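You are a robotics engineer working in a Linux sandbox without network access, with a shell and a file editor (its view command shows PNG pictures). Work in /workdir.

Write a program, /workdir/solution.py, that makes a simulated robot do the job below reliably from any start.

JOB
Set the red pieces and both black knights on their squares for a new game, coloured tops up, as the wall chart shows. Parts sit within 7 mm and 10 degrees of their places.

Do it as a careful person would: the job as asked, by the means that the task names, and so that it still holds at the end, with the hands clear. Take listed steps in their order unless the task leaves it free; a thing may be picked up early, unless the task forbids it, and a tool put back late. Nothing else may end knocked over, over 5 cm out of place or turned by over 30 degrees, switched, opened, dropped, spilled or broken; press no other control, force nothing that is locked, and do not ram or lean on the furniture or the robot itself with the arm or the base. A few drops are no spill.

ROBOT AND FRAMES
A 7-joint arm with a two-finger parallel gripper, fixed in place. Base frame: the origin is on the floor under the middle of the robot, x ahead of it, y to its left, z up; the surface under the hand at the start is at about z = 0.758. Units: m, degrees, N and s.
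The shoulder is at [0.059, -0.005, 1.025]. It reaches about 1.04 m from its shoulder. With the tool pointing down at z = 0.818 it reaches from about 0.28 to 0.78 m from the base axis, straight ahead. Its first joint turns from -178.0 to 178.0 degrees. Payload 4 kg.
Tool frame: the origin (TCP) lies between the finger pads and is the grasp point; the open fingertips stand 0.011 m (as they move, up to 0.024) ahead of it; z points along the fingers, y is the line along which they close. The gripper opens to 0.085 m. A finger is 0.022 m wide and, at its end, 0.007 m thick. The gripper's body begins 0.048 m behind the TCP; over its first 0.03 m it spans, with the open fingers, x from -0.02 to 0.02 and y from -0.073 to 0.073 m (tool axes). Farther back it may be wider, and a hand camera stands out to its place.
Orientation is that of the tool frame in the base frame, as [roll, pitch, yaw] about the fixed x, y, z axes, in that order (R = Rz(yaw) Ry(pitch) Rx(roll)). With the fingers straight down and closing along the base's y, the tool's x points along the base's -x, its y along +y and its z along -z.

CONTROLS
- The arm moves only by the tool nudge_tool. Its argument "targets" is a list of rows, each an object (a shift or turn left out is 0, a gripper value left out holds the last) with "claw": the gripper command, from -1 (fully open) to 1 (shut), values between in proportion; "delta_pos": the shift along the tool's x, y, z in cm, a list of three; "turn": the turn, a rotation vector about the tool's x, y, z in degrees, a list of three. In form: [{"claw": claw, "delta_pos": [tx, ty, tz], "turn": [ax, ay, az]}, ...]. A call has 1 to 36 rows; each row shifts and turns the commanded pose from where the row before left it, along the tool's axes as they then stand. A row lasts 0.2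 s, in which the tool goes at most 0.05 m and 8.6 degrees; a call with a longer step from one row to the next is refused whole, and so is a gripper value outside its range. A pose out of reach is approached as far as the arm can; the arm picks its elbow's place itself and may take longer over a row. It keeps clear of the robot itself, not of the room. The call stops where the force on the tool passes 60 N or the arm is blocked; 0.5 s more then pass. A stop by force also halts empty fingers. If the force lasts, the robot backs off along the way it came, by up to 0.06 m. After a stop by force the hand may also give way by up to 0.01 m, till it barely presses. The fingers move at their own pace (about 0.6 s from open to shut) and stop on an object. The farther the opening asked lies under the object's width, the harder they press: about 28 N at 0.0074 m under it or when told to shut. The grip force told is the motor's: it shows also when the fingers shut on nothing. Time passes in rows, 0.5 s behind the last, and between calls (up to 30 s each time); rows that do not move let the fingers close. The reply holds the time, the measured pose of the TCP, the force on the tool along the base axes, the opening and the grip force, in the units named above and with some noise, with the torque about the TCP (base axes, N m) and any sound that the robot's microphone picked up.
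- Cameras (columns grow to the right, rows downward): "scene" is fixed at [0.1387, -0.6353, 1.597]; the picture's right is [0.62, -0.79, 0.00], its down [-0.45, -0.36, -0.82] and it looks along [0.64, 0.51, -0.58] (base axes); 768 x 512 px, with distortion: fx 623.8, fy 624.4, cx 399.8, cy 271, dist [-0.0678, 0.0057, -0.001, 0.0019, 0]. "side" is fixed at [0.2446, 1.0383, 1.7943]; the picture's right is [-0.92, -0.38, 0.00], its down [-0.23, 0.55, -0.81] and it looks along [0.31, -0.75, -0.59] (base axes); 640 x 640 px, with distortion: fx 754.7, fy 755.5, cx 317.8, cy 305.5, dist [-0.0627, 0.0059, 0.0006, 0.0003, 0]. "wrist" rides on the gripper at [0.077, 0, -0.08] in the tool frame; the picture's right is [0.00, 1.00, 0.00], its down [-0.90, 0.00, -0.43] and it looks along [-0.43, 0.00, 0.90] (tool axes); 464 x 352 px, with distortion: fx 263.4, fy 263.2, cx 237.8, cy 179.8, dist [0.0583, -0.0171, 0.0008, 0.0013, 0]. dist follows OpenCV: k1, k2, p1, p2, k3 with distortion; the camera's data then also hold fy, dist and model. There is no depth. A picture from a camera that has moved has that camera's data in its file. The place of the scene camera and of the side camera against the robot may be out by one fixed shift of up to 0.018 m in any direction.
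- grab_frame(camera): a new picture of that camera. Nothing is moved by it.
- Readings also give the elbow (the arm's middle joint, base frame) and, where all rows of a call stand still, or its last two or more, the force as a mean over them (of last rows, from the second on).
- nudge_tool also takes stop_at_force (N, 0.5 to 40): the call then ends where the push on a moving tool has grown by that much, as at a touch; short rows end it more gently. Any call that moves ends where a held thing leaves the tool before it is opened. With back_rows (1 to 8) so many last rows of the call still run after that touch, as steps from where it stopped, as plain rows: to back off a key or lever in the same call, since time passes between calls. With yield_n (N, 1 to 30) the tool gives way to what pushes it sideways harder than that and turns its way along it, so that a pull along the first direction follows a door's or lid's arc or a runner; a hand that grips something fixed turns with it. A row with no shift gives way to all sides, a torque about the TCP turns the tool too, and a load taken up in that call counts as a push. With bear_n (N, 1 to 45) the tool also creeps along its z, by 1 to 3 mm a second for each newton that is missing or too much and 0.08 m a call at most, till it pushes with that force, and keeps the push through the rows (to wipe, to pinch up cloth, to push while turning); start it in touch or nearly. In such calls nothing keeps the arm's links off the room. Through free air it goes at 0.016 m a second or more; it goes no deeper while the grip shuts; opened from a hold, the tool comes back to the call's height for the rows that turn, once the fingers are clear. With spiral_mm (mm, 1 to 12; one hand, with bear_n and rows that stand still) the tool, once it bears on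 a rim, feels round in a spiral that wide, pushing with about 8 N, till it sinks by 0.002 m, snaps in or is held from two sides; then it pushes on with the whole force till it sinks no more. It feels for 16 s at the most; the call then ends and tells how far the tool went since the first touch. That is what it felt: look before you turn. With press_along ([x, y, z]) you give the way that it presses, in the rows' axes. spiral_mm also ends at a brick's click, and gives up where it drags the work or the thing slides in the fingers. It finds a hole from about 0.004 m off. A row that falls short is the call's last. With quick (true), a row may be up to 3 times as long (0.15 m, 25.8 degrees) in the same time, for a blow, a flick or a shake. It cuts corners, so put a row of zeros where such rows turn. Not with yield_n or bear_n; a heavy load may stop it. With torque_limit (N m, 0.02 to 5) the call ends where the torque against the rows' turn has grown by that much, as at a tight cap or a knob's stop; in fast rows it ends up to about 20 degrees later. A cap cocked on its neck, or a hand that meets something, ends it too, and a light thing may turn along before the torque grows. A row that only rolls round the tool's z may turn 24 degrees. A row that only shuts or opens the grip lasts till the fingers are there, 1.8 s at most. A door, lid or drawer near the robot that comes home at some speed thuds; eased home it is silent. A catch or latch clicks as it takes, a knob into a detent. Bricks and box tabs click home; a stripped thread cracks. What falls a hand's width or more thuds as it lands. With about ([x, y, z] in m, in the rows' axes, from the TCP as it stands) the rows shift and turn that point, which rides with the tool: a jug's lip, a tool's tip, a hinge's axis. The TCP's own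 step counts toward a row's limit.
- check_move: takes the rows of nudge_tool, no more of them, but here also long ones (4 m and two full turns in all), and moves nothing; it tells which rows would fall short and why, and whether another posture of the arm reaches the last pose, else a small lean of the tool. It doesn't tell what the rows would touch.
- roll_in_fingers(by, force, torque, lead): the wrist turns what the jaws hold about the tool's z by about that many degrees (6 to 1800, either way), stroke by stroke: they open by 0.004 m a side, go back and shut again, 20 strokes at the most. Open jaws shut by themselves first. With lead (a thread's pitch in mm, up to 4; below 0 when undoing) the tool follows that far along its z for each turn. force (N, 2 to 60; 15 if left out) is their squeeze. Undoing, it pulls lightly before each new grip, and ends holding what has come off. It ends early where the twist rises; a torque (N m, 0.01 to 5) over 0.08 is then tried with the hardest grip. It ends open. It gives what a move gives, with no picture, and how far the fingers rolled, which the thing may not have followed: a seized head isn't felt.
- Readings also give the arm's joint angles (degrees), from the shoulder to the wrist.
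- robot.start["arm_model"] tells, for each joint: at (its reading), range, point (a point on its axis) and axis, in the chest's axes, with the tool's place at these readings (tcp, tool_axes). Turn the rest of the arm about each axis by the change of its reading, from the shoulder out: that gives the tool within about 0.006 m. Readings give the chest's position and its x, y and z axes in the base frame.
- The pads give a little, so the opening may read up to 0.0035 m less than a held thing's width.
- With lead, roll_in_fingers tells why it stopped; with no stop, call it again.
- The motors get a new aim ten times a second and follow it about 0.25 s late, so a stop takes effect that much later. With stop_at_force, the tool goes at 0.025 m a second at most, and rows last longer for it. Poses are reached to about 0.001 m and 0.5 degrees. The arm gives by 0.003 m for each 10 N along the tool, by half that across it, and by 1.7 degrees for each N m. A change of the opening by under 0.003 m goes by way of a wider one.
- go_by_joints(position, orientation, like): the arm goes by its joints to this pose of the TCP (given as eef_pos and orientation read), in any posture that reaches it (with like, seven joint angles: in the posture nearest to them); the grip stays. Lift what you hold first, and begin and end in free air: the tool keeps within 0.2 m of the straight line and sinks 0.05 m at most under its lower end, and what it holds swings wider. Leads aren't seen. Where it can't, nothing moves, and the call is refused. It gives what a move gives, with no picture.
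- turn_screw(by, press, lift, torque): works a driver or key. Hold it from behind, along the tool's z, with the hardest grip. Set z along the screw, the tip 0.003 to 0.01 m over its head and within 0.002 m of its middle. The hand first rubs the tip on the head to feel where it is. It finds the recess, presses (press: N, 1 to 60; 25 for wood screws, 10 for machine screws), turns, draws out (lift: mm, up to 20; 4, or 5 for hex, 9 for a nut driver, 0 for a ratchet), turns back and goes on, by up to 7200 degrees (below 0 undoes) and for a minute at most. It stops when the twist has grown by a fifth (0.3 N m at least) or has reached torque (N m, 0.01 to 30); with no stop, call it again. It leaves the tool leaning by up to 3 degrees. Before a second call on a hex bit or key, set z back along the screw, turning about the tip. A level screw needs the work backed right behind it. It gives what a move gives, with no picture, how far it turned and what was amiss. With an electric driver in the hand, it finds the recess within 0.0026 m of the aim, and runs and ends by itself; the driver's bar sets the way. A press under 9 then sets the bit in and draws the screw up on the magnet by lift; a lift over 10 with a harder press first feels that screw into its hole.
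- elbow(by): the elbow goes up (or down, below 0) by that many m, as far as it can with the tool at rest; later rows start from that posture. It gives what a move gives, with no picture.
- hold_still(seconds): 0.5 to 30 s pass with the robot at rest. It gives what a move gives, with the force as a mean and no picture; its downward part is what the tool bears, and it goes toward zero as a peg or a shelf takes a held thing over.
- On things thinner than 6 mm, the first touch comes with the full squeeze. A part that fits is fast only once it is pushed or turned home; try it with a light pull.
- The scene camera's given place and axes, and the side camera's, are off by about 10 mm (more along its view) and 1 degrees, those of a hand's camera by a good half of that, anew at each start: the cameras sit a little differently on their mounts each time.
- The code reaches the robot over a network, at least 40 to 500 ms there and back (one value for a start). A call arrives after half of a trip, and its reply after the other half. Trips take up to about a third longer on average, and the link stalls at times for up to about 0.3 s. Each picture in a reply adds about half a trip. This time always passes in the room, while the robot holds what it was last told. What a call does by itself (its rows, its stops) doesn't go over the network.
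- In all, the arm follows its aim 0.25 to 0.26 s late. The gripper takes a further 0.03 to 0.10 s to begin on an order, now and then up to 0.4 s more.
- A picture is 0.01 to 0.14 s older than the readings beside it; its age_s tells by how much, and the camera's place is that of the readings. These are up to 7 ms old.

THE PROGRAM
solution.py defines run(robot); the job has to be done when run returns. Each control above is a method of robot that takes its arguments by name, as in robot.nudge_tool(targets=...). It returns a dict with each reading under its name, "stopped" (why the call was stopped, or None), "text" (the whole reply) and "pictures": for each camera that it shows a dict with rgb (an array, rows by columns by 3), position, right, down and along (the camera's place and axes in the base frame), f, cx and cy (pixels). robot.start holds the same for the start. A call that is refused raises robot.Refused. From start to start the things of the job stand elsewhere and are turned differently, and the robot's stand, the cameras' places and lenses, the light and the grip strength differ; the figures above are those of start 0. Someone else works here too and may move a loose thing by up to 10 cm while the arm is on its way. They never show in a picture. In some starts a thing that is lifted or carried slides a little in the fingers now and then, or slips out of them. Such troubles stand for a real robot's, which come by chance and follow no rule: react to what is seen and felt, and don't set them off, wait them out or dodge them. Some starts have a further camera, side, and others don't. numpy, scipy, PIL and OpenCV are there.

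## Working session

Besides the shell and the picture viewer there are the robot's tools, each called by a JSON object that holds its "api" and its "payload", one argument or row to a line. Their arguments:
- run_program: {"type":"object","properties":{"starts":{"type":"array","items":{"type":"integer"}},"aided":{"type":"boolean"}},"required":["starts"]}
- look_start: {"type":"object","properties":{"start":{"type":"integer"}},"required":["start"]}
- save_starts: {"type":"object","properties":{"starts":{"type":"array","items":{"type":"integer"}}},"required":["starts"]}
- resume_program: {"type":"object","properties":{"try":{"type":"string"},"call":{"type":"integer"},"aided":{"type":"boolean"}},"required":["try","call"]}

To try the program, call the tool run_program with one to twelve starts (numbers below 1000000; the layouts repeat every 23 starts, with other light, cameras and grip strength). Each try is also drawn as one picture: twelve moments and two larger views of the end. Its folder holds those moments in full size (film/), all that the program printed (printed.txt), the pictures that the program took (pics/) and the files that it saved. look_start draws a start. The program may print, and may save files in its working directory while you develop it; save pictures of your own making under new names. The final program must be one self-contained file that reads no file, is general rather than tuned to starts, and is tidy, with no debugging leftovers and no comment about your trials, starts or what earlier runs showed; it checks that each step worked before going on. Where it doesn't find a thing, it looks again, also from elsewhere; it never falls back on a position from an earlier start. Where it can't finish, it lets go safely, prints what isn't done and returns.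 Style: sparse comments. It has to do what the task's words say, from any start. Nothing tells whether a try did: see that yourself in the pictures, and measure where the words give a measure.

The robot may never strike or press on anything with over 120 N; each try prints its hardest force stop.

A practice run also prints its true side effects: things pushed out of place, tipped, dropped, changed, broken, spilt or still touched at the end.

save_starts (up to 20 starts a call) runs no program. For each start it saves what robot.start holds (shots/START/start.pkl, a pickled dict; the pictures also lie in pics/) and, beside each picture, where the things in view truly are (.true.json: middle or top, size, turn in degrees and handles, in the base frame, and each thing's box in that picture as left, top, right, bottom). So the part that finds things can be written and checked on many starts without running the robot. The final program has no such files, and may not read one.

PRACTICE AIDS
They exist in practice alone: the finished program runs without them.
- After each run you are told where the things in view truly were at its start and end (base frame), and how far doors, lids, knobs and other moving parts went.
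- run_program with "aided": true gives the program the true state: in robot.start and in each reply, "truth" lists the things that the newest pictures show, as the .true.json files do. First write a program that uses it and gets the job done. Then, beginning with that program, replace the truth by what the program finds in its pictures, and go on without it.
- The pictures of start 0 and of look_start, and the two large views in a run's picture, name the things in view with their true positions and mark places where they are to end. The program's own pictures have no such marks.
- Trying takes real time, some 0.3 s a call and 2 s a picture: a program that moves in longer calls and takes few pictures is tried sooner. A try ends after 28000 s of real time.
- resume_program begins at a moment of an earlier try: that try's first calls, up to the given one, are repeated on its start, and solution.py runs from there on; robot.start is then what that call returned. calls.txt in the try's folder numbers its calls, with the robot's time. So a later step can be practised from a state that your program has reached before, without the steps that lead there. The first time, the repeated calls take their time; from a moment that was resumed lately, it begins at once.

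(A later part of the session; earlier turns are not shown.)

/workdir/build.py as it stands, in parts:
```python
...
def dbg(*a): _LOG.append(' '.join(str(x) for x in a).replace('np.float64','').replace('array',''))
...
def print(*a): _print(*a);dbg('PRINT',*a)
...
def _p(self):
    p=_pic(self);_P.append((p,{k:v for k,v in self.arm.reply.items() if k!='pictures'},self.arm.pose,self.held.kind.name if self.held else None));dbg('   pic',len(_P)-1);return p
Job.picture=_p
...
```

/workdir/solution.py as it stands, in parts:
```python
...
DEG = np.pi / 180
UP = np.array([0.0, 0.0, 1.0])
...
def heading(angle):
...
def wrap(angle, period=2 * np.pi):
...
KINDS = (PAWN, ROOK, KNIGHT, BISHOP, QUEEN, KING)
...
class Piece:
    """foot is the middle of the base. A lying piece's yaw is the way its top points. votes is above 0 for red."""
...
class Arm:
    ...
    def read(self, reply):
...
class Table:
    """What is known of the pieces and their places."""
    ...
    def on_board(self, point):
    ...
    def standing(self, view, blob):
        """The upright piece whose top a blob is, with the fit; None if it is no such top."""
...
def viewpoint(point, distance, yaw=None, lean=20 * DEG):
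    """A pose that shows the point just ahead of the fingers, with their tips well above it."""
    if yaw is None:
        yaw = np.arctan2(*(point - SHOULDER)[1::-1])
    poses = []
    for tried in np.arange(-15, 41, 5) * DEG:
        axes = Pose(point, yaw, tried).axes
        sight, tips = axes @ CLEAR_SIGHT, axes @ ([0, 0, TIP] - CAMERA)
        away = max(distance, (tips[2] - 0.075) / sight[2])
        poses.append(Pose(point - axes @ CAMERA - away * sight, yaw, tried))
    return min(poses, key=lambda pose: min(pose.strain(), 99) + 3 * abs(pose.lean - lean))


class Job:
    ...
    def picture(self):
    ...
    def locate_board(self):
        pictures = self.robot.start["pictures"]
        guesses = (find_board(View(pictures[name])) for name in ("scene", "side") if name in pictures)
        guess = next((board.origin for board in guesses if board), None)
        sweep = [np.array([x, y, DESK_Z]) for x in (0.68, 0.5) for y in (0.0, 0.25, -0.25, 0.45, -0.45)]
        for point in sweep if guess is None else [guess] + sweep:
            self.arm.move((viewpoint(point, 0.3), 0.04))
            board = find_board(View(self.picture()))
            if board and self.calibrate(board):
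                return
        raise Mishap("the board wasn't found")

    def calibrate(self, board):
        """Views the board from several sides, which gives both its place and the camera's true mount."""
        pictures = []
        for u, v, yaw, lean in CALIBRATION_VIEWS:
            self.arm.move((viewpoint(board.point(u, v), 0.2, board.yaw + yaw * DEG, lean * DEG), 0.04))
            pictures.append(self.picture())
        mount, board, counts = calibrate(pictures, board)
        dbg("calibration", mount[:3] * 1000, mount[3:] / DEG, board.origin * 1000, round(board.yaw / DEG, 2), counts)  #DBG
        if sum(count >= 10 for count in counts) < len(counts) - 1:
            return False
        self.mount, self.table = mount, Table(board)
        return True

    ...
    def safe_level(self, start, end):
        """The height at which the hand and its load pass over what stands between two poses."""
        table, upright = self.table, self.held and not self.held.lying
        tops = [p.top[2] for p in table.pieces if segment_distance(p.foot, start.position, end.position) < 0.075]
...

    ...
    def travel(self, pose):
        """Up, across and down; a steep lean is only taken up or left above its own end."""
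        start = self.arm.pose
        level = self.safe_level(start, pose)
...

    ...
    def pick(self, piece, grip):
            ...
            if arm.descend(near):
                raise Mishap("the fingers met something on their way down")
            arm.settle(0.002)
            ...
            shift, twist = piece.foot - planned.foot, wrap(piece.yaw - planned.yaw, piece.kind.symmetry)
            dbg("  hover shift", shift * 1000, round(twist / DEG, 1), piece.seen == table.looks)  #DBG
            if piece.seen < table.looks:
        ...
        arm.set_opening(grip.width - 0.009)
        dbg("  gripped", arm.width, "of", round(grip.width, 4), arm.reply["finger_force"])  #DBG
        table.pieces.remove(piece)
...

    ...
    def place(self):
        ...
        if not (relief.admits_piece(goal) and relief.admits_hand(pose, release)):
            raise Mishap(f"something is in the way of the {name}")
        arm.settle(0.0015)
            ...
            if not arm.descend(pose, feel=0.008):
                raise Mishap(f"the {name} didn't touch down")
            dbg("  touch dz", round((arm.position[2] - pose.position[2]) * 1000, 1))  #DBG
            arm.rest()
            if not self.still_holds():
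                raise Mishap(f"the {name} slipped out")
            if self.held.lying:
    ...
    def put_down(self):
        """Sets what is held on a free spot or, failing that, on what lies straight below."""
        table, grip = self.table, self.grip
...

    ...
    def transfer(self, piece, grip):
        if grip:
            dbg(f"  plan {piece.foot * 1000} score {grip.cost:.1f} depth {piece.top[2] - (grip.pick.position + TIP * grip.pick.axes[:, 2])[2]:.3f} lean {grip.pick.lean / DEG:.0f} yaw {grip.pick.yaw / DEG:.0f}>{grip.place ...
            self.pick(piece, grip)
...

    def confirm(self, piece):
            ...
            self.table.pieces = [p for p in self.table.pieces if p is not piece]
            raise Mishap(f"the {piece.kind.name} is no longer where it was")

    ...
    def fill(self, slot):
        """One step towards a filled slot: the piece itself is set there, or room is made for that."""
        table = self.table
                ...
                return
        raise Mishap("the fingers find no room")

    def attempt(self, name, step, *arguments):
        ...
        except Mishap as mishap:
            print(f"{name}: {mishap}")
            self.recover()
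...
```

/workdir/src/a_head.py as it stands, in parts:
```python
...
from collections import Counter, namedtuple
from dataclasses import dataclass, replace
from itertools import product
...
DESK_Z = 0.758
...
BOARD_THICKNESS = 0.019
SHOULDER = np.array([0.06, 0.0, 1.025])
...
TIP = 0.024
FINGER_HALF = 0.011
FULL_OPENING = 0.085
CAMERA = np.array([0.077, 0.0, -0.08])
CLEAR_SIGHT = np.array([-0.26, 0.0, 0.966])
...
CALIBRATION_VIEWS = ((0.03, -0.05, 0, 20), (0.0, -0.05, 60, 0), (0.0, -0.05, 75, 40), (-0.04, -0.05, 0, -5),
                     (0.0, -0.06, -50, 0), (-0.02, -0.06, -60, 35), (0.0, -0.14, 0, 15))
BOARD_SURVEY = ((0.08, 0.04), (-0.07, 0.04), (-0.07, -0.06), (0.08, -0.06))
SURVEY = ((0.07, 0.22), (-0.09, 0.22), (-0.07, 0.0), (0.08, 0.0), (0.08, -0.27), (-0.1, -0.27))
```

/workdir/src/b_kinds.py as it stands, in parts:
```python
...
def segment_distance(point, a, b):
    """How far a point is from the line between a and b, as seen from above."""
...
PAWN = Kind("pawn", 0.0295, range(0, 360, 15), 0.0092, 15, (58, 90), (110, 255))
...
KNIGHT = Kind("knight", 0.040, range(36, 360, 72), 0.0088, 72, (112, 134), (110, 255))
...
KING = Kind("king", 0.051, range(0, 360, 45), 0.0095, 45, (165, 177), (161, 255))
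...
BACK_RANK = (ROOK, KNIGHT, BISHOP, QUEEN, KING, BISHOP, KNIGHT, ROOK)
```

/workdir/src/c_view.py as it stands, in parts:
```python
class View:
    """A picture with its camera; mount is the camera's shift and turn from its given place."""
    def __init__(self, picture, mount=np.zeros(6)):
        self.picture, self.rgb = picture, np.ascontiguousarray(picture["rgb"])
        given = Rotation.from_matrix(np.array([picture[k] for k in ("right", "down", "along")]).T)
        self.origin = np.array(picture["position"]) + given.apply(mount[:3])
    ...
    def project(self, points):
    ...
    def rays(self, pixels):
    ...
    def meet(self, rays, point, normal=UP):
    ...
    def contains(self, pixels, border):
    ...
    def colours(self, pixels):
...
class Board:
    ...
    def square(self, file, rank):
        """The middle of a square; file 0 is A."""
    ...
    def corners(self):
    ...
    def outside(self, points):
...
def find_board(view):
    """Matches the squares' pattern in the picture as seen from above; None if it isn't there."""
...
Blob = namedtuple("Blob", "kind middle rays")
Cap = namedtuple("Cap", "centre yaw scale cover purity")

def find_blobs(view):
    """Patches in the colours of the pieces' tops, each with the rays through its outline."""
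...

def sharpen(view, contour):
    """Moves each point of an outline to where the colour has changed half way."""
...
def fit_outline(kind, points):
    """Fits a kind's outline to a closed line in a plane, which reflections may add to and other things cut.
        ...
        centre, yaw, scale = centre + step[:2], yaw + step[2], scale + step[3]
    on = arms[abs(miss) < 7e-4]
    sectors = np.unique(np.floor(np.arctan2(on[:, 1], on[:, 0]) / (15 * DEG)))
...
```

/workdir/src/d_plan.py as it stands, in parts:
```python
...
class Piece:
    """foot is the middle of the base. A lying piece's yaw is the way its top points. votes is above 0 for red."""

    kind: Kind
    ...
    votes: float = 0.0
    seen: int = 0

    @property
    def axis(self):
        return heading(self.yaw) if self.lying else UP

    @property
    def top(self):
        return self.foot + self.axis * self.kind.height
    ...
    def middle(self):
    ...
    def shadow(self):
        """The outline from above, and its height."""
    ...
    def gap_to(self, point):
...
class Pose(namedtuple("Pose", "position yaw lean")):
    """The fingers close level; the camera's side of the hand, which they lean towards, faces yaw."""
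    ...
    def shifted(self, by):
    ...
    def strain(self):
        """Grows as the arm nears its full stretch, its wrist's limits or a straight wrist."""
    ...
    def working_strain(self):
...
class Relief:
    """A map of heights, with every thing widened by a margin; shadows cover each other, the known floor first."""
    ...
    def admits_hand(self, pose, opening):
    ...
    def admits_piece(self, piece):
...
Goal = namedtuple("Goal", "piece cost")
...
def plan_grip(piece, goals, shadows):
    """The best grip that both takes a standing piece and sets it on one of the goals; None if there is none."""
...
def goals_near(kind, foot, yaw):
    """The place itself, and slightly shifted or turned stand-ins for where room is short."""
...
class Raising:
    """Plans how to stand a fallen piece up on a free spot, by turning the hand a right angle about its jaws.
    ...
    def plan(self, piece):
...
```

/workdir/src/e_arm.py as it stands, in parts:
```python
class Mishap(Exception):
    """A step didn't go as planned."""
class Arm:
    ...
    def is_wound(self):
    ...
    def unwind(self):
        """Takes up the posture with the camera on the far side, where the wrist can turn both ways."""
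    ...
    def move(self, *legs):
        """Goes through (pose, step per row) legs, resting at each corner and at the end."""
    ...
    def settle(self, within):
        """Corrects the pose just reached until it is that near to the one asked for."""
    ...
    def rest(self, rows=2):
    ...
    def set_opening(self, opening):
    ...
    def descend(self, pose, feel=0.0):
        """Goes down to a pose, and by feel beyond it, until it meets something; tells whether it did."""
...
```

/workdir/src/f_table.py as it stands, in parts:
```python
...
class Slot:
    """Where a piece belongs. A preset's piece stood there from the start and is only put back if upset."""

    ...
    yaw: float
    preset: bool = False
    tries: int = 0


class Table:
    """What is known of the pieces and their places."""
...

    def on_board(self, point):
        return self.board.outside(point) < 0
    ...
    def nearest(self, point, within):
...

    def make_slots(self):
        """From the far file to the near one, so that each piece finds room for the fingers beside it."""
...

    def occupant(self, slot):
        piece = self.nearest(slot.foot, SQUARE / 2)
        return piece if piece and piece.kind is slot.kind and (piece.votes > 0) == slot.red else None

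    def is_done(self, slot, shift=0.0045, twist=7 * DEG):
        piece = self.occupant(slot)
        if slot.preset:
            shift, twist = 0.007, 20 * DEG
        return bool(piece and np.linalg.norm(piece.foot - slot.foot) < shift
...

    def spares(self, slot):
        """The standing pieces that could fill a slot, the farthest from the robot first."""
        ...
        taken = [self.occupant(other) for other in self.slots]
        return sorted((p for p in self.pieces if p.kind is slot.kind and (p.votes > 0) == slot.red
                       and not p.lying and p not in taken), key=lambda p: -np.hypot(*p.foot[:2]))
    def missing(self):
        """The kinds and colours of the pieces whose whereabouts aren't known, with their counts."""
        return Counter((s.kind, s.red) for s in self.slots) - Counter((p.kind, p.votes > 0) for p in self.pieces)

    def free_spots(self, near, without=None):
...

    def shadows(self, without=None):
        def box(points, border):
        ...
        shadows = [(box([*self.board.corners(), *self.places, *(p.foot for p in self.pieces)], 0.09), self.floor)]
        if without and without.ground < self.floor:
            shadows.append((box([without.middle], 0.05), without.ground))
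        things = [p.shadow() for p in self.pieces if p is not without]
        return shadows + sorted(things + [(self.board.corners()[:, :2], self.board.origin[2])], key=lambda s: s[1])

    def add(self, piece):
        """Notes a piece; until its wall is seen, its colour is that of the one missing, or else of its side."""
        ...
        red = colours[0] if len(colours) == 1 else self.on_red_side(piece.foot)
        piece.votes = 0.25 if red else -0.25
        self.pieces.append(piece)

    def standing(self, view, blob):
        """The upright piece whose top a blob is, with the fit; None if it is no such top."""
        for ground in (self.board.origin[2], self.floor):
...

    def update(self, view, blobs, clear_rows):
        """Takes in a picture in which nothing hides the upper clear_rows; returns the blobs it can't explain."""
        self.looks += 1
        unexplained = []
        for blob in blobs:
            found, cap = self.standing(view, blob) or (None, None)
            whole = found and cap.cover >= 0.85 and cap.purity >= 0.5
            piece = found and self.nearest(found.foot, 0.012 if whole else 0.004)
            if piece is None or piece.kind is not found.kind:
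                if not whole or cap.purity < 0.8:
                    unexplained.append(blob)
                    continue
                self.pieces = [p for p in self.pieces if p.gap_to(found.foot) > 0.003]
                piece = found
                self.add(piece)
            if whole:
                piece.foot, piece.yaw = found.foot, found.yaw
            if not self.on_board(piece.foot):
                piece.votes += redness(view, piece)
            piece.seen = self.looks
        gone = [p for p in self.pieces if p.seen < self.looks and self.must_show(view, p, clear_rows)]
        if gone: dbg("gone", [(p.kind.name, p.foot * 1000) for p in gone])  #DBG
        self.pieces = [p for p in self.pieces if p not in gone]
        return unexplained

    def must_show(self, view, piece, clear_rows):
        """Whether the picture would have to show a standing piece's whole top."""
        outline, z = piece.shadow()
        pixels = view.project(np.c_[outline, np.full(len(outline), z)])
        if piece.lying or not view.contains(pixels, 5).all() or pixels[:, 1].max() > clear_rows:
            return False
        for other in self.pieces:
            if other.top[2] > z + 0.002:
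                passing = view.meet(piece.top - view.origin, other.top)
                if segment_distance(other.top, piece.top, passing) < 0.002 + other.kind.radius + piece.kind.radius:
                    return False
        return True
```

```bash
cd /workdir; python3 - <<'E'
s=open('src/c_view.py').read()
a=s.index('def find_blobs(view):');b=s.index('def sharpen(')
s=s[:a]+'''def colour_mask(view, kind, narrower=0):
    lowest, highest = (kind.hue[0], kind.saturation[0], 35), (kind.hue[1] - narrower, kind.saturation[1], 255)
    return cv2.morphologyEx(cv2.inRange(view.hsv, lowest, highest), cv2.MORPH_OPEN, np.ones((3, 3), np.uint8)) > 0


def blobs_in(view, kind, mask):
    contours, parents = cv2.findContours(mask.astype(np.uint8), cv2.RETR_CCOMP, cv2.CHAIN_APPROX_NONE)
    for number, contour in enumerate(contours):
        if parents[0, number, 3] < 0 and 30 <= cv2.contourArea(contour) < 6000:
            outline = sharpen(view, contour[:, 0].astype(float))
            yield Blob(kind, view.rays(outline.mean(0))[0], view.rays(outline))


def find_blobs(view):
    """Patches in the colours of the pieces' tops, each with the rays through its outline."""
    blobs = []
    for kind in KINDS:
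        mask = colour_mask(view, kind)
        # An upright top is brighter than its rim, and its colour is purer than that of what lies behind it.
        purity, brightness = view.hsv[:, :, 1] * mask, view.hsv[:, :, 2] * mask
        mask &= brightness > 0.7 * cv2.dilate(brightness, np.ones((7, 7), np.uint8))
        mask &= purity > 0.6 * cv2.dilate(cv2.erode(purity, np.ones((3, 3), np.uint8)), np.ones((9, 9), np.uint8))
        blobs += blobs_in(view, kind, mask)
    return blobs


def find_shaded_blobs(view, kind):
    """Patches that may be a fallen piece's top, which is dark and can be close in hue to a red wall."""
    return [blob for narrower in (0, 2, 4) for blob in blobs_in(view, kind, colour_mask(view, kind, narrower))]


'''+s[b:]
s=s.replace('''        self.picture, self.rgb = picture, np.ascontiguousarray(picture["rgb"])
''','''        self.rgb = np.ascontiguousarray(picture["rgb"])
        self.hsv = cv2.cvtColor(cv2.GaussianBlur(self.rgb, (0, 0), 0.7), cv2.COLOR_RGB2HSV)
''')
a=s.index('    on = arms[abs(miss) < 7e-4]')
s=s[:a]+'''    return Cap(centre, wrap(yaw, kind.symmetry), scale, *agreement(arms, miss, 7e-4))


def agreement(arms, miss, within):
    on = arms[abs(miss) < within]
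    sectors = np.unique(np.floor(np.arctan2(on[:, 1], on[:, 0]) / (15 * DEG)))
    return len(sectors) / 24, len(on) / len(arms)


def fit_fallen(view, blob, ground):
    """Fits the top of a piece that lies on a face; the yaw is the way that top points."""
    kind = blob.kind
    first = view.meet(blob.middle, UP * (ground + kind.rest))

    def arms(x):
        centre = np.r_[x[:2], first[2]]
        return (view.meet(blob.rays, centre, heading(x[2])) - centre) @ np.c_[-UP, heading(x[2] + 90 * DEG)]

    def misses(x):
        return kind.outside(arms(x), -kind.faces[0]) / 0.001

    facing = np.arctan2(*(view.origin - first)[1::-1])
    guess = min((np.r_[first[:2], yaw] for yaw in facing + np.arange(-72, 73, 6) * DEG),
                key=lambda x: np.minimum(abs(misses(x)), 3).sum())
    x = least_squares(misses, guess, loss="cauchy", x_scale=[0.001, 0.001, 0.05], max_nfev=20).x
    return Cap(x[:2], wrap(x[2]), 1.0, *agreement(arms(x), misses(x), 1.2))


def redness(view, piece):
    """From -1 to 1, how red rather than black the piece's wall looks; 0 if no wall shows."""
    towards = view.origin - piece.top
    if piece.lying:
        around = heading(piece.yaw + 90 * DEG) * np.linspace(-0.004, 0.004, 5)[:, None] + UP * 0.004
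    elif (np.hypot(*towards[:2]) - piece.kind.radius) / towards[2] ** 2 > 0.9:
        around = heading(np.arctan2(towards[1], towards[0]) + np.linspace(-0.6, 0.6, 5)) * 0.009
    else:
        return 0.0
    pixels = view.project(piece.top + around - piece.axis * np.linspace(0.012, 0.022, 4)[:, None, None])
    r, g, b = np.moveaxis(view.colours(pixels), -1, 0)
    red, black = (r > 28) & (r > 2.8 * np.maximum(g, b)), (r < 45) & (r < 1.5 * np.maximum(g, b) + 3)
    return float(np.mean(red * 1.0 - black) * view.contains(pixels, 1).all())
'''
open('src/c_view.py','w').write(s)
E
python3 build.py; cat > t9.py <<'E'
import pickle,sys,cv2,numpy as np,time
from solution import *
T=[('pawn',[0.725,0.117,0.787]),('rook',[0.666,0.160,0.787]),('queen',[0.618,0.318,0.767]),('king',[0.644,0.059,0.787]),('bishop',[0.739,0.188,0.787]),('knight',[0.749,-0.167,0.767]),('knight',[0.607,0.365,0.767])]
for d in sys.argv[1:]:
  L=pickle.load(open(d+'/log.pkl','rb'));B=Board(*L['board']);tb=Table(B);out=[];t0=time.time()
  for k,(p,r,q,h) in enumerate(L['pics']):
    if h or (k<8 and '013' not in d): continue
    v=View(p,L['mount'])
    for kind in KINDS:
        best={}
        for b in find_shaded_blobs(v,kind):
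            for g in (B.origin[2],tb.floor):
                c=v.meet(b.middle,UP*(g+kind.rest))
                if tb.on_board(c)!=(g>tb.floor): continue
                cap=fit_fallen(v,b,g)
                pc=Piece(kind,np.r_[cap.centre,g+kind.rest]-heading(cap.yaw)*kind.height,cap.yaw,True)
                face=(v.origin-pc.top)@pc.axis/np.linalg.norm(v.origin-pc.top)
                e=min([np.linalg.norm((pc.middle-m)[:2]) for n,m in T if n==kind.name]) if '013' in d else 1
                if e<0.012 or cap.cover>0.7 and cap.purity>0.7:
                    key=tuple((pc.middle*100).round())
                    s=(cap.cover+cap.purity,f'{kind.name} pic{k} {pc.middle*1000} yaw {cap.yaw/DEG:.0f} err {e*1000:.1f} cover {cap.cover:.2f} pur {cap.purity:.2f} face {face:.2f} red {redness(v,pc):.2f} standing {tb.standing(v,b) is not None}')
                    if key not in best or s>best[key]: best[key]=s
        out+=[s[1] for s in best.values()]
  print(d,len(out),time.time()-t0);print('\n'.join(sorted(o for o in out if 'False' in o or 'err 1000' not in o and float(o.split('err ')[1].split()[0])<12)))
E
python3 t9.py runs/013_start3
```

```text
runs/013_start3 29 23.118314743041992
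bishop pic17 [738.9 187.2 786.4] yaw 144 err 0.8 cover 1.00 pur 0.99 face 0.45 red -0.00 standing False
bishop pic22 [738.4 188.1 786.4] yaw 141 err 0.7 cover 0.58 pur 0.65 face 0.41 red -0.00 standing False
bishop pic27 [738.4 187.3 786.4] yaw 143 err 0.9 cover 1.00 pur 0.96 face 0.43 red 0.05 standing False
king pic10 [643.4  58.6 786.7] yaw -36 err 0.7 cover 0.92 pur 0.87 face 0.48 red 0.60 standing False
king pic15 [640.7  57.2 786.7] yaw -33 err 3.8 cover 0.38 pur 0.42 face 0.24 red -0.00 standing False
king pic20 [644.5  59.8 786.7] yaw -40 err 0.9 cover 0.54 pur 0.60 face 0.29 red 0.50 standing False
king pic31 [643.6  59.  786.7] yaw -37 err 0.4 cover 0.96 pur 0.77 face 0.42 red 0.55 standing False
king pic4 [ 607.8 -196.2  767.7] yaw 11 err 257.8 cover 0.71 pur 0.71 face 0.46 red 0.25 standing False
king pic7 [644.7  61.1 786.7] yaw -40 err 2.2 cover 0.92 pur 0.80 face 0.27 red 0.00 standing False
king pic8 [644.4  59.4 786.7] yaw -36 err 0.5 cover 0.54 pur 0.57 face 0.36 red -0.00 standing False
king pic8 [645.1  60.  786.7] yaw -39 err 1.5 cover 0.71 pur 0.58 face 0.38 red -0.00 standing False
knight pic0 [617.6 371.9 767. ] yaw -31 err 12.6 cover 0.88 pur 0.89 face 0.35 red -0.95 standing False
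knight pic16 [618.8 371.4 767. ] yaw -35 err 13.4 cover 1.00 pur 0.94 face 0.60 red -0.00 standing False
knight pic17 [618.8 372.4 767. ] yaw -40 err 13.9 cover 0.88 pur 0.88 face 0.32 red -0.70 standing False
knight pic2 [619.  371.9 767. ] yaw -41 err 13.8 cover 0.83 pur 0.79 face 0.35 red -0.80 standing False
knight pic22 [617.8 371.9 767. ] yaw -34 err 12.8 cover 0.92 pur 0.94 face 0.37 red -0.90 standing False
knight pic27 [618.7 372.  767. ] yaw -38 err 13.6 cover 0.92 pur 0.84 face 0.41 red -0.55 standing False
knight pic3 [618.9 371.5 767. ] yaw -36 err 13.6 cover 0.79 pur 0.77 face 0.63 red -0.00 standing False
knight pic30 [ 747.3 -166.4  767. ] yaw 98 err 1.8 cover 1.00 pur 0.98 face 0.28 red 0.95 standing False
knight pic31 [ 746.8 -166.9  767. ] yaw 97 err 2.2 cover 1.00 pur 1.00 face 0.35 red 0.50 standing False
pawn pic16 [724.7 116.7 786.4] yaw 101 err 0.5 cover 1.00 pur 1.00 face 0.41 red 1.00 standing False
pawn pic17 [724.4 116.2 786.4] yaw 101 err 1.0 cover 0.96 pur 1.00 face 0.47 red 1.00 standing False
queen pic14 [618.5 317.5 767.4] yaw -105 err 0.7 cover 0.88 pur 0.88 face 0.54 red -0.00 standing False
queen pic17 [618.5 317.2 767.4] yaw -105 err 1.0 cover 0.92 pur 0.80 face 0.31 red 1.00 standing False
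queen pic18 [618.3 316.9 767.4] yaw -105 err 1.1 cover 0.88 pur 0.79 face 0.63 red -0.00 standing False
queen pic26 [617.9 317.2 767.4] yaw -106 err 0.8 cover 0.75 pur 0.75 face 0.20 red 1.00 standing False
rook pic15 [665.8 159.9 786.7] yaw -32 err 0.3 cover 1.00 pur 0.98 face 0.47 red 0.00 standing False
rook pic20 [666.3 159.4 786.7] yaw -31 err 0.7 cover 0.96 pur 0.97 face 0.46 red 1.00 standing False
rook pic3 [665.9 160.2 786.7] yaw -32 err 0.2 cover 0.62 pur 0.82 face 0.27 red 0.20 standing False
```

```bash
cd /workdir; (python3 t9.py runs/014_start5 runs/014_start6 > /tmp/a.txt &  python3 t9.py runs/014_start7 runs/014_start8 > /tmp/b.txt; wait); cat /tmp/a.txt /tmp/b.txt | cut -c1-130
```

```text
runs/014_start5 11 66.57988786697388

runs/014_start6 14 63.233784914016724

runs/014_start7 15 61.654258489608765
knight pic82 [792.3  98.5 785.8] yaw 180 err 1000.0 cover 0.83 pur 0.70 face 0.29 red -0.00 standing False
rook pic76 [817.1  99.4 786.5] yaw 180 err 1000.0 cover 0.83 pur 0.85 face 0.29 red -0.00 standing False
runs/014_start8 6 64.64682149887085
pawn pic77 [695.3 260.5 785.5] yaw -102 err 1000.0 cover 0.79 pur 0.73 face 0.65 red -0.00 standing False
```

```bash
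cd /workdir; python3 - <<'E'
s=open('src/d_plan.py').read()
s=s.replace('''    """foot is the middle of the base. A lying piece's yaw is the way its top points. votes is above 0 for red."""
''','''    """foot is the middle of the base, known to within doubt. A lying piece's yaw is the way its top points."""
''')
s=s.replace('''    seen: int = 0

''','''    seen: int = 0
    doubt: float = np.inf

    @property
    def red(self):
        return self.votes > 0

''')
open('src/d_plan.py','w').write(s)

s=open('src/f_table.py').read()
s=s.replace('(piece.votes > 0) == slot.red','piece.red == slot.red').replace('(p.votes > 0) == slot.red','p.red == slot.red').replace('(p.kind, p.votes > 0)','(p.kind, p.red)')
s=s.replace('''        if without and without.ground < self.floor:
            shadows.append((box([without.middle], 0.05), without.ground))
''','')
a=s.index('    def shadows(self');b=s.index('    def add(self')
s=s[:a]+'''    def bounds(self):
        points = [*self.board.corners(), *self.places, *(p.foot for p in self.pieces)]
        return np.min(points, 0), np.max(points, 0)

    def shadows(self, without=None):
        (x0, y0, _), (x1, y1, _) = self.bounds() + np.array([[-0.09], [0.09]])
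        things = [p.shadow() for p in self.pieces if p is not without]
        things.append((self.board.corners()[:, :2], self.board.origin[2]))
        return [(np.array([[x0, y0], [x1, y0], [x1, y1], [x0, y1]]), self.floor)] + sorted(things, key=lambda s: s[1])

    def forget(self, piece):
        self.pieces = [p for p in self.pieces if p is not piece]

'''+s[b:]
a=s.index('    def update(self');b=s.index('    def must_show(self')
s=s[:a]+'''    def update(self, view, blobs, clear_rows):
        """Takes in the standing pieces of a picture in which nothing hides the upper clear_rows."""
        self.looks += 1
        for found, cap in filter(None, (self.standing(view, blob) for blob in blobs)):
            whole = cap.cover >= 0.85 and cap.purity >= 0.5
            piece = self.nearest(found.foot, 0.012 if whole else 0.004)
            if piece is None or piece.kind is not found.kind:
                if not whole or cap.purity < 0.8:
                    continue
                self.pieces = [p for p in self.pieces if p.gap_to(found.foot) > 0.003]
                piece = found
                self.add(piece)
            doubt = 0.025 * np.sum((found.top - view.origin) ** 2)
            moved = np.linalg.norm(found.foot - piece.foot) > doubt + piece.doubt + 0.001
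            turned = abs(wrap(found.yaw - piece.yaw, piece.kind.symmetry)) > 8 * DEG
            if whole and (doubt < max(1.5 * piece.doubt, 0.0012) or moved or turned):
                piece.foot, piece.yaw, piece.doubt = found.foot, found.yaw, doubt
            if not self.on_board(piece.foot):
                piece.votes += redness(view, piece)
            piece.seen = self.looks
        gone = [p for p in self.pieces if p.seen < self.looks and self.must_show(view, p, clear_rows)]
        if gone: dbg("gone", [(p.kind.name, p.foot * 1000) for p in gone])  #DBG
        self.pieces = [p for p in self.pieces if p not in gone]

    def fallen(self, view, blob):
        """The lying piece whose top a blob may be, with how well that fits; None if it can't be one."""
        kind, upright = blob.kind, [p for p in self.pieces if not p.lying]
        if any(p.gap_to(view.meet(blob.middle, p.top)) < 0 for p in upright):
            return None
        for ground in (self.board.origin[2], self.floor):
            if self.on_board(view.meet(blob.middle, UP * (ground + kind.rest))) == (ground > self.floor):
                cap = fit_fallen(view, blob, ground)
                foot = np.r_[cap.centre, ground + kind.rest] - heading(cap.yaw) * kind.height
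                piece, towards = Piece(kind, foot, cap.yaw, True), view.origin - np.r_[cap.centre, ground]
                if towards @ piece.axis > 0.2 * np.linalg.norm(towards) and all(
                        piece.gap_to(p.foot) > 0.004 for p in upright):
                    return piece, (cap.cover + cap.purity) / 2 + 0.15 * abs(redness(view, piece))
        return None

    def update_fallen(self, view):
        for kind in {kind for kind, _ in self.missing()} | {p.kind for p in self.pieces if p.lying}:
            fits = filter(None, (self.fallen(view, blob) for blob in find_shaded_blobs(view, kind)))
            for found, quality in sorted(fits, key=lambda fit: -fit[1]):
                piece = next((p for p in self.pieces if p.lying and p.kind is kind and p.gap_to(found.top) < 0.006), None)
                if piece is None and quality > 0.9 and any(kind is wanted for wanted, _ in self.missing()):
                    piece = found
                    self.add(piece)
                    dbg("fallen", kind.name, found.middle * 1000, round(found.yaw / DEG), round(quality, 2))  #DBG
                if piece and quality > 0.8 and piece.seen < self.looks:
                    piece.foot, piece.yaw, piece.seen = found.foot, found.yaw, self.looks
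                    if kind is KNIGHT:
                        piece.votes += redness(view, piece)

'''+s[b:]
open('src/f_table.py','w').write(s)
E
cat > src/g_job.py <<'E'


def viewpoint(point, distance, yaw=None, lean=20 * DEG):
    """A pose that shows the point just ahead of the fingers, with their tips well above it."""
    if yaw is None:
        yaw = np.arctan2(*(point - SHOULDER)[1::-1])
    poses = []
    for tried in np.arange(-15, 41, 5) * DEG:
        axes = Pose(point, yaw, tried).axes
        sight, tips = axes @ CLEAR_SIGHT, axes @ ([0, 0, TIP] - CAMERA)
        away = max(distance, (tips[2] - 0.075) / sight[2])
        poses.append(Pose(point - axes @ CAMERA - away * sight, yaw, tried))
    return min(poses, key=lambda pose: min(pose.strain(), 99) + 3 * abs(pose.lean - lean))


class Job:
    """spot is the last place of work, where a search begins."""

    def __init__(self, robot):
        self.robot, self.arm = robot, Arm(robot)
        self.mount, self.table = np.zeros(6), None
        self.held = self.grip = self.spot = None
        self.raisings, self.given_up = Counter(), Counter()

    # Seeing

    def picture(self):
        return self.robot.grab_frame(camera="wrist")["pictures"]["wrist"]

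    def locate_board(self):
        pictures = self.robot.start.get("pictures", {})
        guesses = (find_board(View(pictures[name])) for name in ("scene", "side") if name in pictures)
        guess = next((board.origin for board in guesses if board), None)
        sweep = [np.array([x, y, DESK_Z]) for x in (0.68, 0.5) for y in (0.0, 0.25, -0.25, 0.45, -0.45)]
        for point in sweep if guess is None else [guess] + sweep:
            try:
                self.arm.move((viewpoint(point, 0.3), 0.04))
                board = find_board(View(self.picture()))
                if board and self.calibrate(board):
                    return
            except Mishap as mishap:
                print(f"looking for the board: {mishap}")
                self.arm.move((self.arm.pose.shifted(UP * 0.05), 0.02))
                self.arm.unwind()
        raise Mishap("the board wasn't found")

    def calibrate(self, board):
        """Views the board from several sides, which gives both its place and the camera's true mount."""
        pictures = []
        for u, v, yaw, lean in CALIBRATION_VIEWS:
            self.arm.move((viewpoint(board.point(u, v), 0.2, board.yaw + yaw * DEG, lean * DEG), 0.04))
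            pictures.append(self.picture())
        mount, board, counts = calibrate(pictures, board)
        dbg("calibration", mount[:3] * 1000, mount[3:] / DEG, board.origin * 1000, round(board.yaw / DEG, 2), counts)  #DBG
        if sum(count >= 10 for count in counts) < len(counts) - 1:
            return False
        self.mount, self.table, self.spot = mount, Table(board), board.origin
        return True

    def look(self):
        """Takes a picture into the table; returns the view and the blobs that may be the held piece's top."""
        view, arm = View(self.picture(), self.mount), self.arm
        blobs = find_blobs(view)
        in_hand = [blob for blob in blobs if self.held and self.is_in_hand(view, blob)]
        clear_rows = 0 if self.held else view.project(arm.position + arm.axes @ [FINGER_HALF, 0, TIP])[1] - 8
        self.table.update(view, [blob for blob in blobs if all(blob is not own for own in in_hand)], clear_rows)
        if not self.held:
            self.table.update_fallen(view)
        return view, in_hand

    def is_in_hand(self, view, blob):
        centre = view.meet(blob.middle, self.arm.position, self.arm.axes[:, 0])
        _, across, ahead = (centre - self.arm.position) @ self.arm.axes
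        return blob.kind is self.held.kind and abs(across) < 0.006 and -0.025 < ahead < 0.06

    def look_at(self, point, distance=0.19):
        pose = viewpoint(point, distance)
        if pose.strain() < np.inf:
            self.arm.opening = FULL_OPENING
            self.travel(pose)
        self.look()

    def survey(self, spots):
        for u, v in spots:
            self.look_at(self.table.board.point(u, v), 0.26)
        dbg("survey", len(self.table.pieces), [(k.name, r, n) for (k, r), n in self.table.missing().items()])  #DBG

    def search(self):
        """Looks for the missing pieces, standing or fallen: around the last place of work, then all over."""
        table = self.table
        low, high = table.bounds()
        ring = self.spot + 0.11 * heading(np.arange(6) * 60 * DEG)
        grid = [np.array([x, y, table.floor]) for k, y in enumerate(np.arange(low[1] - 0.05, high[1] + 0.1, 0.1))
                for x in np.linspace(low[0], high[0], 4)[::(-1) ** k]]
        for point in [self.spot, *ring, *grid]:
            if not table.missing() - self.given_up:
                return
            dbg("search", point * 1000, [(k.name, r, n) for (k, r), n in table.missing().items()])  #DBG
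            self.look_at(np.clip(point, low - 0.06, high + [0.03, 0.06, 0]), 0.22)
        self.given_up = table.missing()

    def confirm(self, piece):
        """Looks at a piece from nearby, at a lying one from the side of its top."""
        self.spot = piece.foot
        for side in (0, 45, -45, 90, -90) if piece.lying else (0,):
            self.look_at(piece.top + piece.lying * 0.09 * heading(piece.yaw + side * DEG / 2))
            if piece.seen == self.table.looks:
                return
        self.table.forget(piece)
        raise Mishap(f"the {piece.kind.name} is no longer where it was")

    # Moving

    def safe_level(self, start, end):
        """The height at which the hand and its load pass over what stands between two poses."""
        table, upright = self.table, self.held and not self.held.lying
        tops = [p.top[2] for p in table.pieces if segment_distance(p.foot, start.position, end.position) < 0.075]
        top = max(tops + [table.board.origin[2]]) if upright else table.board.origin[2] + KING.height
        load = self.grip.place.position[2] - self.grip.goal.ground if self.held else 0
        return top + 0.012 + max(load, TIP + 0.003)

    def hover(self, pose):
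        return pose.shifted(UP * max(self.safe_level(pose, pose) - pose.position[2], 0))

    def travel(self, pose):
        """Up, across and down; a steep lean is only taken up or left above its own end."""
        start = self.arm.pose
        level = self.safe_level(start, pose)
        above = [end.shifted(UP * max(level - end.position[2], 0)) for end in (start, pose)]
        eased = [end._replace(lean=20 * DEG) if end.lean > 45 * DEG else end for end in above]
        across = 0.024 if self.held else 0.04
        legs, last = [], start
        for end, step in zip([above[0], *eased, above[1], pose], (0.012, across, across, across, 0.015)):
            if np.linalg.norm(end.position - last.position) > 0.0005 or end[1:] != last[1:]:
                legs.append((end, step))
                last = end
        self.arm.move(*legs)

    def rise(self):
        self.arm.move((self.arm.pose.shifted(UP * 0.022), 0.006))
        self.arm.move((self.hover(self.arm.pose), 0.012))

    def last_look(self, piece, pose):
        """Checks from just above a standing piece that it is still there and free; returns the corrected pose."""
        arm, table, planned = self.arm, self.table, replace(piece)
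        if arm.descend(pose.shifted(UP * (piece.top[2] + 0.02 + TIP - pose.position[2]))):
            raise Mishap("the fingers met something on their way down")
        arm.settle(0.002)
        self.look()
        shift, twist = piece.foot - planned.foot, wrap(piece.yaw - planned.yaw, piece.kind.symmetry)
        dbg("  hover shift", shift * 1000, round(twist / DEG, 1), piece.seen == table.looks)  #DBG
        if piece.seen < table.looks:
            table.forget(piece)
        if piece.seen < table.looks or np.linalg.norm(shift) > 0.003 or abs(twist) > 8 * DEG:
            raise Mishap(f"the {piece.kind.name} is no longer where it was")
        if not Relief(table.shadows(piece), 0).admits_hand(pose.shifted(shift), arm.opening):
            raise Mishap(f"something now stands too close to the {piece.kind.name}")
        return pose.shifted(shift)

    def pick(self, piece, grip):
        arm, self.spot = self.arm, piece.foot
        arm.opening = grip.width + 2 * grip.gap
        self.travel(self.hover(grip.pick))
        if arm.descend(grip.pick if piece.lying else self.last_look(piece, grip.pick)):
            raise Mishap("the fingers met something on their way down")
        arm.settle(0.0017)
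        arm.set_opening(grip.width - 0.009)
        dbg("  gripped", arm.width, "of", round(grip.width, 4), arm.reply["finger_force"])  #DBG
        self.table.forget(piece)
        if not -0.0045 < arm.width - grip.width < 0.003:
            arm.set_opening(grip.width + 2 * grip.gap)
            raise Mishap(f"the fingers didn't close on the {piece.kind.name}")
        self.held, self.grip = piece, grip

    def held_miss(self, goal):
        """How far the top of the held piece, which touches down, is beside the goal's."""
        view, blobs = self.look()
        caps = [fit_outline(goal.kind, view.meet(blob.rays, goal.top)[:, :2]) for blob in blobs]
        cap = max(caps, key=lambda cap: cap.cover, default=None)
        if cap: dbg("  down", (cap.centre - goal.foot[:2]) * 1000, round(cap.scale, 3), round(cap.cover, 2))  #DBG
        if cap is None or cap.cover < 0.55:
            return np.zeros(3)
        if cap.scale > 1.09:
            raise Mishap(f"the {goal.kind.name} came down on something")
        return np.r_[cap.centre - goal.foot[:2], 0]

    def place(self):
        """Sets the held piece down by touch, makes up for its slide in the fingers, lets go and looks."""
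        arm, table, grip = self.arm, self.table, self.grip
        goal, pose, name = grip.goal, grip.place, grip.goal.kind.name
        release = grip.width + 2 * grip.release_gap
        self.travel(self.hover(pose))
        self.look()
        self.spot = goal.foot
        relief = Relief(table.shadows(), 0)
        if not (relief.admits_piece(goal) and relief.admits_hand(pose, release)):
            raise Mishap(f"something is in the way of the {name}")
        arm.settle(0.0015)
        for attempt in range(3):
            if not arm.descend(pose, feel=0.008):
                raise Mishap(f"the {name} didn't touch down")
            dbg("  touch dz", round((arm.position[2] - pose.position[2]) * 1000, 1))  #DBG
            arm.rest()
            if not self.still_holds():
                raise Mishap(f"the {name} slipped out")
            miss = np.zeros(3) if self.held.lying else self.held_miss(goal)
            pose = pose._replace(position=np.r_[(arm.pose.position - miss)[:2], pose.position[2]])
            if np.linalg.norm(miss) < 0.0016 or attempt == 2 or not relief.admits_hand(pose, release):
                break
            raised = arm.pose.shifted(UP * 0.004)
            arm.move((raised, 0.003), (raised.shifted(-miss), 0.002))
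        piece, was_lying = replace(goal, foot=goal.foot + miss, votes=self.held.votes), self.held.lying
        arm.set_opening(release)
        self.held = None
        table.pieces.append(piece)
        self.rise()
        if not was_lying:
            self.look()
        if piece.seen < table.looks:
            self.confirm(piece)
        dbg("  after", (piece.foot - goal.foot) * 1000, round(wrap(piece.yaw - goal.yaw, goal.kind.symmetry) / DEG, 1), piece.seen == table.looks)  #DBG

    def still_holds(self):
        if self.held and self.arm.width < self.grip.width - 0.005:
            self.held, self.spot = None, np.r_[self.arm.position[:2], self.table.floor]
        return self.held is not None

    def put_down(self):
        """Sets what is held on a free spot or, failing that, on what lies straight below."""
        table, grip = self.table, self.grip
        for spot in table.free_spots(self.arm.position)[:3]:
            shift = spot - np.r_[grip.goal.middle[:2], grip.goal.ground]
            goal = replace(grip.goal, foot=grip.goal.foot + shift)
            self.grip = grip._replace(place=grip.place.shifted(shift), goal=goal)
            if self.grip.place.working_strain() < np.inf and self.still_holds():
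                try:
                    return self.place()
                except Mishap as mishap:
                    print(mishap)
        if self.still_holds():
            self.arm.descend(self.arm.pose.shifted(UP * (table.floor - self.arm.position[2])))
            self.arm.set_opening(grip.width + 0.006)
            self.held = None

    def recover(self):
        self.arm.rest()
        if self.still_holds():
            self.put_down()
        self.rise()
        if self.arm.is_wound():
            self.arm.move((self.arm.pose.shifted(UP * 0.08), 0.02))
            self.arm.unwind()

    # Deciding

    def transfer(self, piece, grip):
        if grip:
            dbg(f"  plan {piece.foot * 1000} score {grip.cost:.1f} depth {piece.top[2] - (grip.pick.position + TIP * grip.pick.axes[:, 2])[2]:.3f} lean {grip.pick.lean / DEG:.0f} yaw {grip.pick.yaw / DEG:.0f}>{grip.place.yaw / DEG:.0f} gaps {grip.gap} {grip.release_gap} goal {grip.goal.foot * 1000} {grip.goal.yaw / DEG:.0f} {grip.goal.lying} {grip.place.lean / DEG:.0f}")  #DBG
            self.pick(piece, grip)
            self.place()
        return grip is not None

    def set_aside(self, piece):
        self.confirm(piece)
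        goals = [Goal(Piece(piece.kind, spot, yaw), 0) for spot in self.table.free_spots(piece.foot)[:4]
                 for yaw in np.arange(0, piece.kind.symmetry, 30 * DEG)]
        return bool(goals) and self.transfer(piece, plan_grip(piece, goals, self.table.shadows(piece)))

    def make_room(self, piece, centre):
        """Sets one of the pieces around a point aside."""
        table = self.table
        fixed = [piece] + [table.occupant(slot) for slot in table.slots if slot.preset]
        neighbours = [p for p in table.pieces if p not in fixed and not p.lying and p.gap_to(centre) < 0.1]
        if not any(self.set_aside(p) for p in sorted(neighbours, key=lambda p: p.gap_to(centre))[:8]):
            raise Mishap("the fingers find no room")

    def raise_up(self, piece):
        table = self.table
        dbg("== raise", piece.kind.name, self.arm.reply["time_s"])  #DBG
        if piece.seen < table.looks:
            self.confirm(piece)
        spots = table.free_spots(piece.foot, piece)
        if not (spots and self.transfer(piece, Raising(piece.kind, spots, table.shadows(piece)).plan(piece))):
            self.make_room(piece, piece.middle)

    def fill(self, slot):
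        """One step towards a filled slot: the piece itself is set there, or room is made for that."""
        table = self.table
        dbg("==", slot.name, self.arm.reply["time_s"])  #DBG
        if any(p.doubt > 0.0015 for p in table.pieces if p.gap_to(slot.foot) < 0.03):
            self.look_at(slot.foot + UP * slot.kind.height)
        spares = table.spares(slot)
        for other in table.pieces:
            if other not in spares[:1] and other.gap_to(slot.foot) < 0.009 and not other.lying:
                return self.set_aside(other)
        for piece in spares:
            self.confirm(piece)
            if piece.red != slot.red or table.is_done(slot):
                return
            if self.transfer(piece, plan_grip(piece, goals_near(slot.kind, slot.foot, slot.yaw), table.shadows(piece))):
                return
        for piece in spares[:1]:
            crowded = any(p.gap_to(piece.foot) < 0.028 for p in table.pieces if p is not piece)
            if not (crowded and self.set_aside(piece)):
                self.make_room(piece, piece.foot if crowded else slot.foot)

    def attempt(self, name, step, *arguments):
        try:
            step(*arguments)
        except Mishap as mishap:
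            print(f"{name}: {mishap}")
            self.recover()
            self.look_at(self.spot, 0.26)

    def gather(self):
        """Finds what is missing and stands up what has fallen."""
        while True:
            self.attempt("search", self.search)
            piece = next((p for p in self.table.pieces if p.lying and self.raisings[p.kind] < 8), None)
            if piece is None:
                return
            self.raisings[piece.kind] += 1
            self.attempt(f"fallen {piece.kind.name}", self.raise_up, piece)

    def work(self):
        self.arm.unwind()
        self.locate_board()
        table = self.table
        self.attempt("survey", self.survey, SURVEY)
        if len(table.pieces) < 32:
            self.attempt("survey", self.survey, BOARD_SURVEY + SURVEY[::-1])
        table.make_slots()
        for _ in range(4):
            self.gather()
            for slot in table.slots:
                while not table.is_done(slot) and table.spares(slot) and slot.tries < 8:
                    slot.tries += 1
                    self.attempt(slot.name, self.fill, slot)
                    self.gather()
            self.attempt("survey", self.survey, BOARD_SURVEY)
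            if all(table.is_done(slot) for slot in table.slots):
                return
            self.given_up.clear()

    def report(self):
        slots = self.table.slots if self.table else []
        undone = [f"{s.kind.name} on {s.name}" for s in slots if not self.table.is_done(s, 0.0065, 9.5 * DEG)]
        if slots and not undone:
            print("All pieces stand on their squares.")
        else:
            print("Not done:", ", ".join(undone) or "no piece was set")


def run(robot):
    job = Job(robot)
    try:
        job.work()
    except Mishap as mishap:
        print(f"Stopping: {mishap}")
        with suppress(Mishap):
            if job.table:
                job.recover()
    job.report()
E
sed -i 's/^from dataclasses import/from contextlib import suppress\nfrom dataclasses import/' src/a_head.py
cat > dev_resume.py <<'E'

def _locate(self):
    self.mount=np.array([-0.0014324496547267233, -0.0032568740761293393, 0.0010766784561318454, 0.005946896096911207, -0.0031458484458218527, -0.0044105927547315425]);self.table=Table(Board(*[0.7000607757172579, 0.14940283350431027, 0.777224789708515, -0.0041093081935942456]))
    self.spot=self.table.board.origin
Job.locate_board=_locate
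E
python3 build.py dev_resume.py; python3 -c "import solution"; tail -2 runs/013_start3/calls.txt; wc -l runs/013_start3/calls.txt
```

```text
183 329.7 s nudge_tool
184 329.8 s grab_frame
184 runs/013_start3/calls.txt
```

```bash
cd /workdir; python3 - <<'E'
s=open('src/f_table.py').read()
def rep(a,b,n=1):
    global s
    assert s.count(a)>=1,a
    s=s.replace(a,b)
rep('''    """Where a piece belongs. A preset's piece stood there from the start and is only put back if upset."""''','''    """Where a piece belongs. A preset's piece stands there already and is only put back if it is upset."""''')
rep('''    preset: bool = False
''','''    preset: bool
''')
a=s.index('class Table:');b=s.index('    def on_board(')
s=s[:a]+'''def make_slots(board):
    """From the far file to the near one, so that each piece finds room for the fingers beside it."""
    order = [(1, 1), (6, 1)]
    order += [(file, rank) for file in range(8) for rank in ((7, 8) if file in (3, 4) else (8, 7))]
    presets = [square for square in product(range(8), (1, 2)) if square not in order]
    return [Slot("ABCDEFGH"[file] + str(rank), PAWN if rank in (2, 7) else BACK_RANK[file], rank > 4,
                 board.square(file, rank), board.yaw, (file, rank) in presets) for file, rank in order + presets]


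class Table:
    """What is known of the pieces. places are spots beside the board where pieces have stood."""

    def __init__(self, board):
        self.board, self.floor, self.slots = board, board.origin[2] - BOARD_THICKNESS, make_slots(board)
        self.pieces, self.places, self.lost_at, self.looks = [], [], {}, 0

'''+s[b:]
a=s.index('    def make_slots(self)');b=s.index('    def occupant(')
s=s[:a]+s[b:]
a=s.index('        if slot.preset:\n            shift, twist');b=s.index('    def spares(')
s=s[:a]+'''        if piece is None or slot.preset:
            return piece is not None
        return np.linalg.norm(piece.foot - slot.foot) < shift and (
            slot.kind is PAWN or abs(wrap(piece.yaw - slot.yaw, slot.kind.symmetry)) < twist)

'''+s[b:]
rep('''        self.pieces = [p for p in self.pieces if p is not piece]

''','''        self.pieces = [p for p in self.pieces if p is not piece]
        self.lost_at[piece.kind] = piece.foot

''')
rep('''        piece.votes = 0.25 if red else -0.25
        self.pieces.append(piece)
''','''        piece.votes = 0.25 if red else -0.25
        self.pieces.append(piece)
        if not piece.lying and not self.on_board(piece.foot):
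            self.places.append(piece.foot)
''')
rep('''        gone = [p for p in self.pieces if p.seen < self.looks and self.must_show(view, p, clear_rows)]
        if gone: dbg("gone", [(p.kind.name, p.foot * 1000) for p in gone])  #DBG
        self.pieces = [p for p in self.pieces if p not in gone]
''','''        for piece in [p for p in self.pieces if p.seen < self.looks and self.must_show(view, p, clear_rows)]:
            dbg("gone", piece.kind.name, piece.foot * 1000)  #DBG
            self.forget(piece)
''')
open('src/f_table.py','w').write(s)

s=open('src/g_job.py').read()
rep('''"""spot is the last place of work, where a search begins."""''','''"""spot is the last place of work, which is looked at again after a mishap."""''')
rep('''        if not self.held:
            self.table.update_fallen(view)
''','')
rep('''            self.travel(pose)
        self.look()
''','''            self.travel(pose)
        return self.look()[0]
''')
a=s.index('    def search(self)');b=s.index('    def confirm(')
s=s[:a]+'''    def search(self):
        """Looks for the missing pieces, standing or fallen: around where they were lost, then all over."""
        table = self.table
        low, high = table.bounds()
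        rings = [(kind, table.lost_at[kind] + 0.11 * heading(angle * DEG)) for kind in table.lost_at
                 for angle in range(0, 360, 60)]
        grid = [(None, np.array([x, y, table.floor])) for x in np.linspace(low[0], high[0], 4)
                for y in np.arange(low[1] - 0.05, high[1] + 0.1, 0.1)]
        for kind, point in rings + grid:
            if any(kind in (None, wanted) for wanted, _ in table.missing() - self.given_up):
                dbg("search", point * 1000, [(k.name, r, n) for (k, r), n in table.missing().items()])  #DBG
                table.update_fallen(self.look_at(np.clip(point, low - 0.06, high + [0.03, 0.06, 0]), 0.22))
        self.given_up = table.missing()

'''+s[b:]
rep('''        for side in (0, 45, -45, 90, -90) if piece.lying else (0,):
            self.look_at(piece.top + piece.lying * 0.09 * heading(piece.yaw + side * DEG / 2))
            if piece.seen''','''        for side in (0, 25, -25, 50, -50) if piece.lying else (0,):
            view = self.look_at(piece.top + piece.lying * 0.09 * heading(piece.yaw + side * DEG))
            if piece.lying:
                self.table.update_fallen(view)
            if piece.seen''')
rep('''            self.held, self.spot = None, np.r_[self.arm.position[:2], self.table.floor]
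''','''            self.spot = self.table.lost_at[self.held.kind] = np.r_[self.arm.position[:2], self.table.floor]
            self.held = None
''')
rep('''        if len(table.pieces) < 32:
            self.attempt("survey", self.survey, BOARD_SURVEY + SURVEY[::-1])
        table.make_slots()
''','')
open('src/g_job.py','w').write(s)
E
python3 build.py dev_resume.py; python3 -c "import solution"
```

```text
(no output)
```

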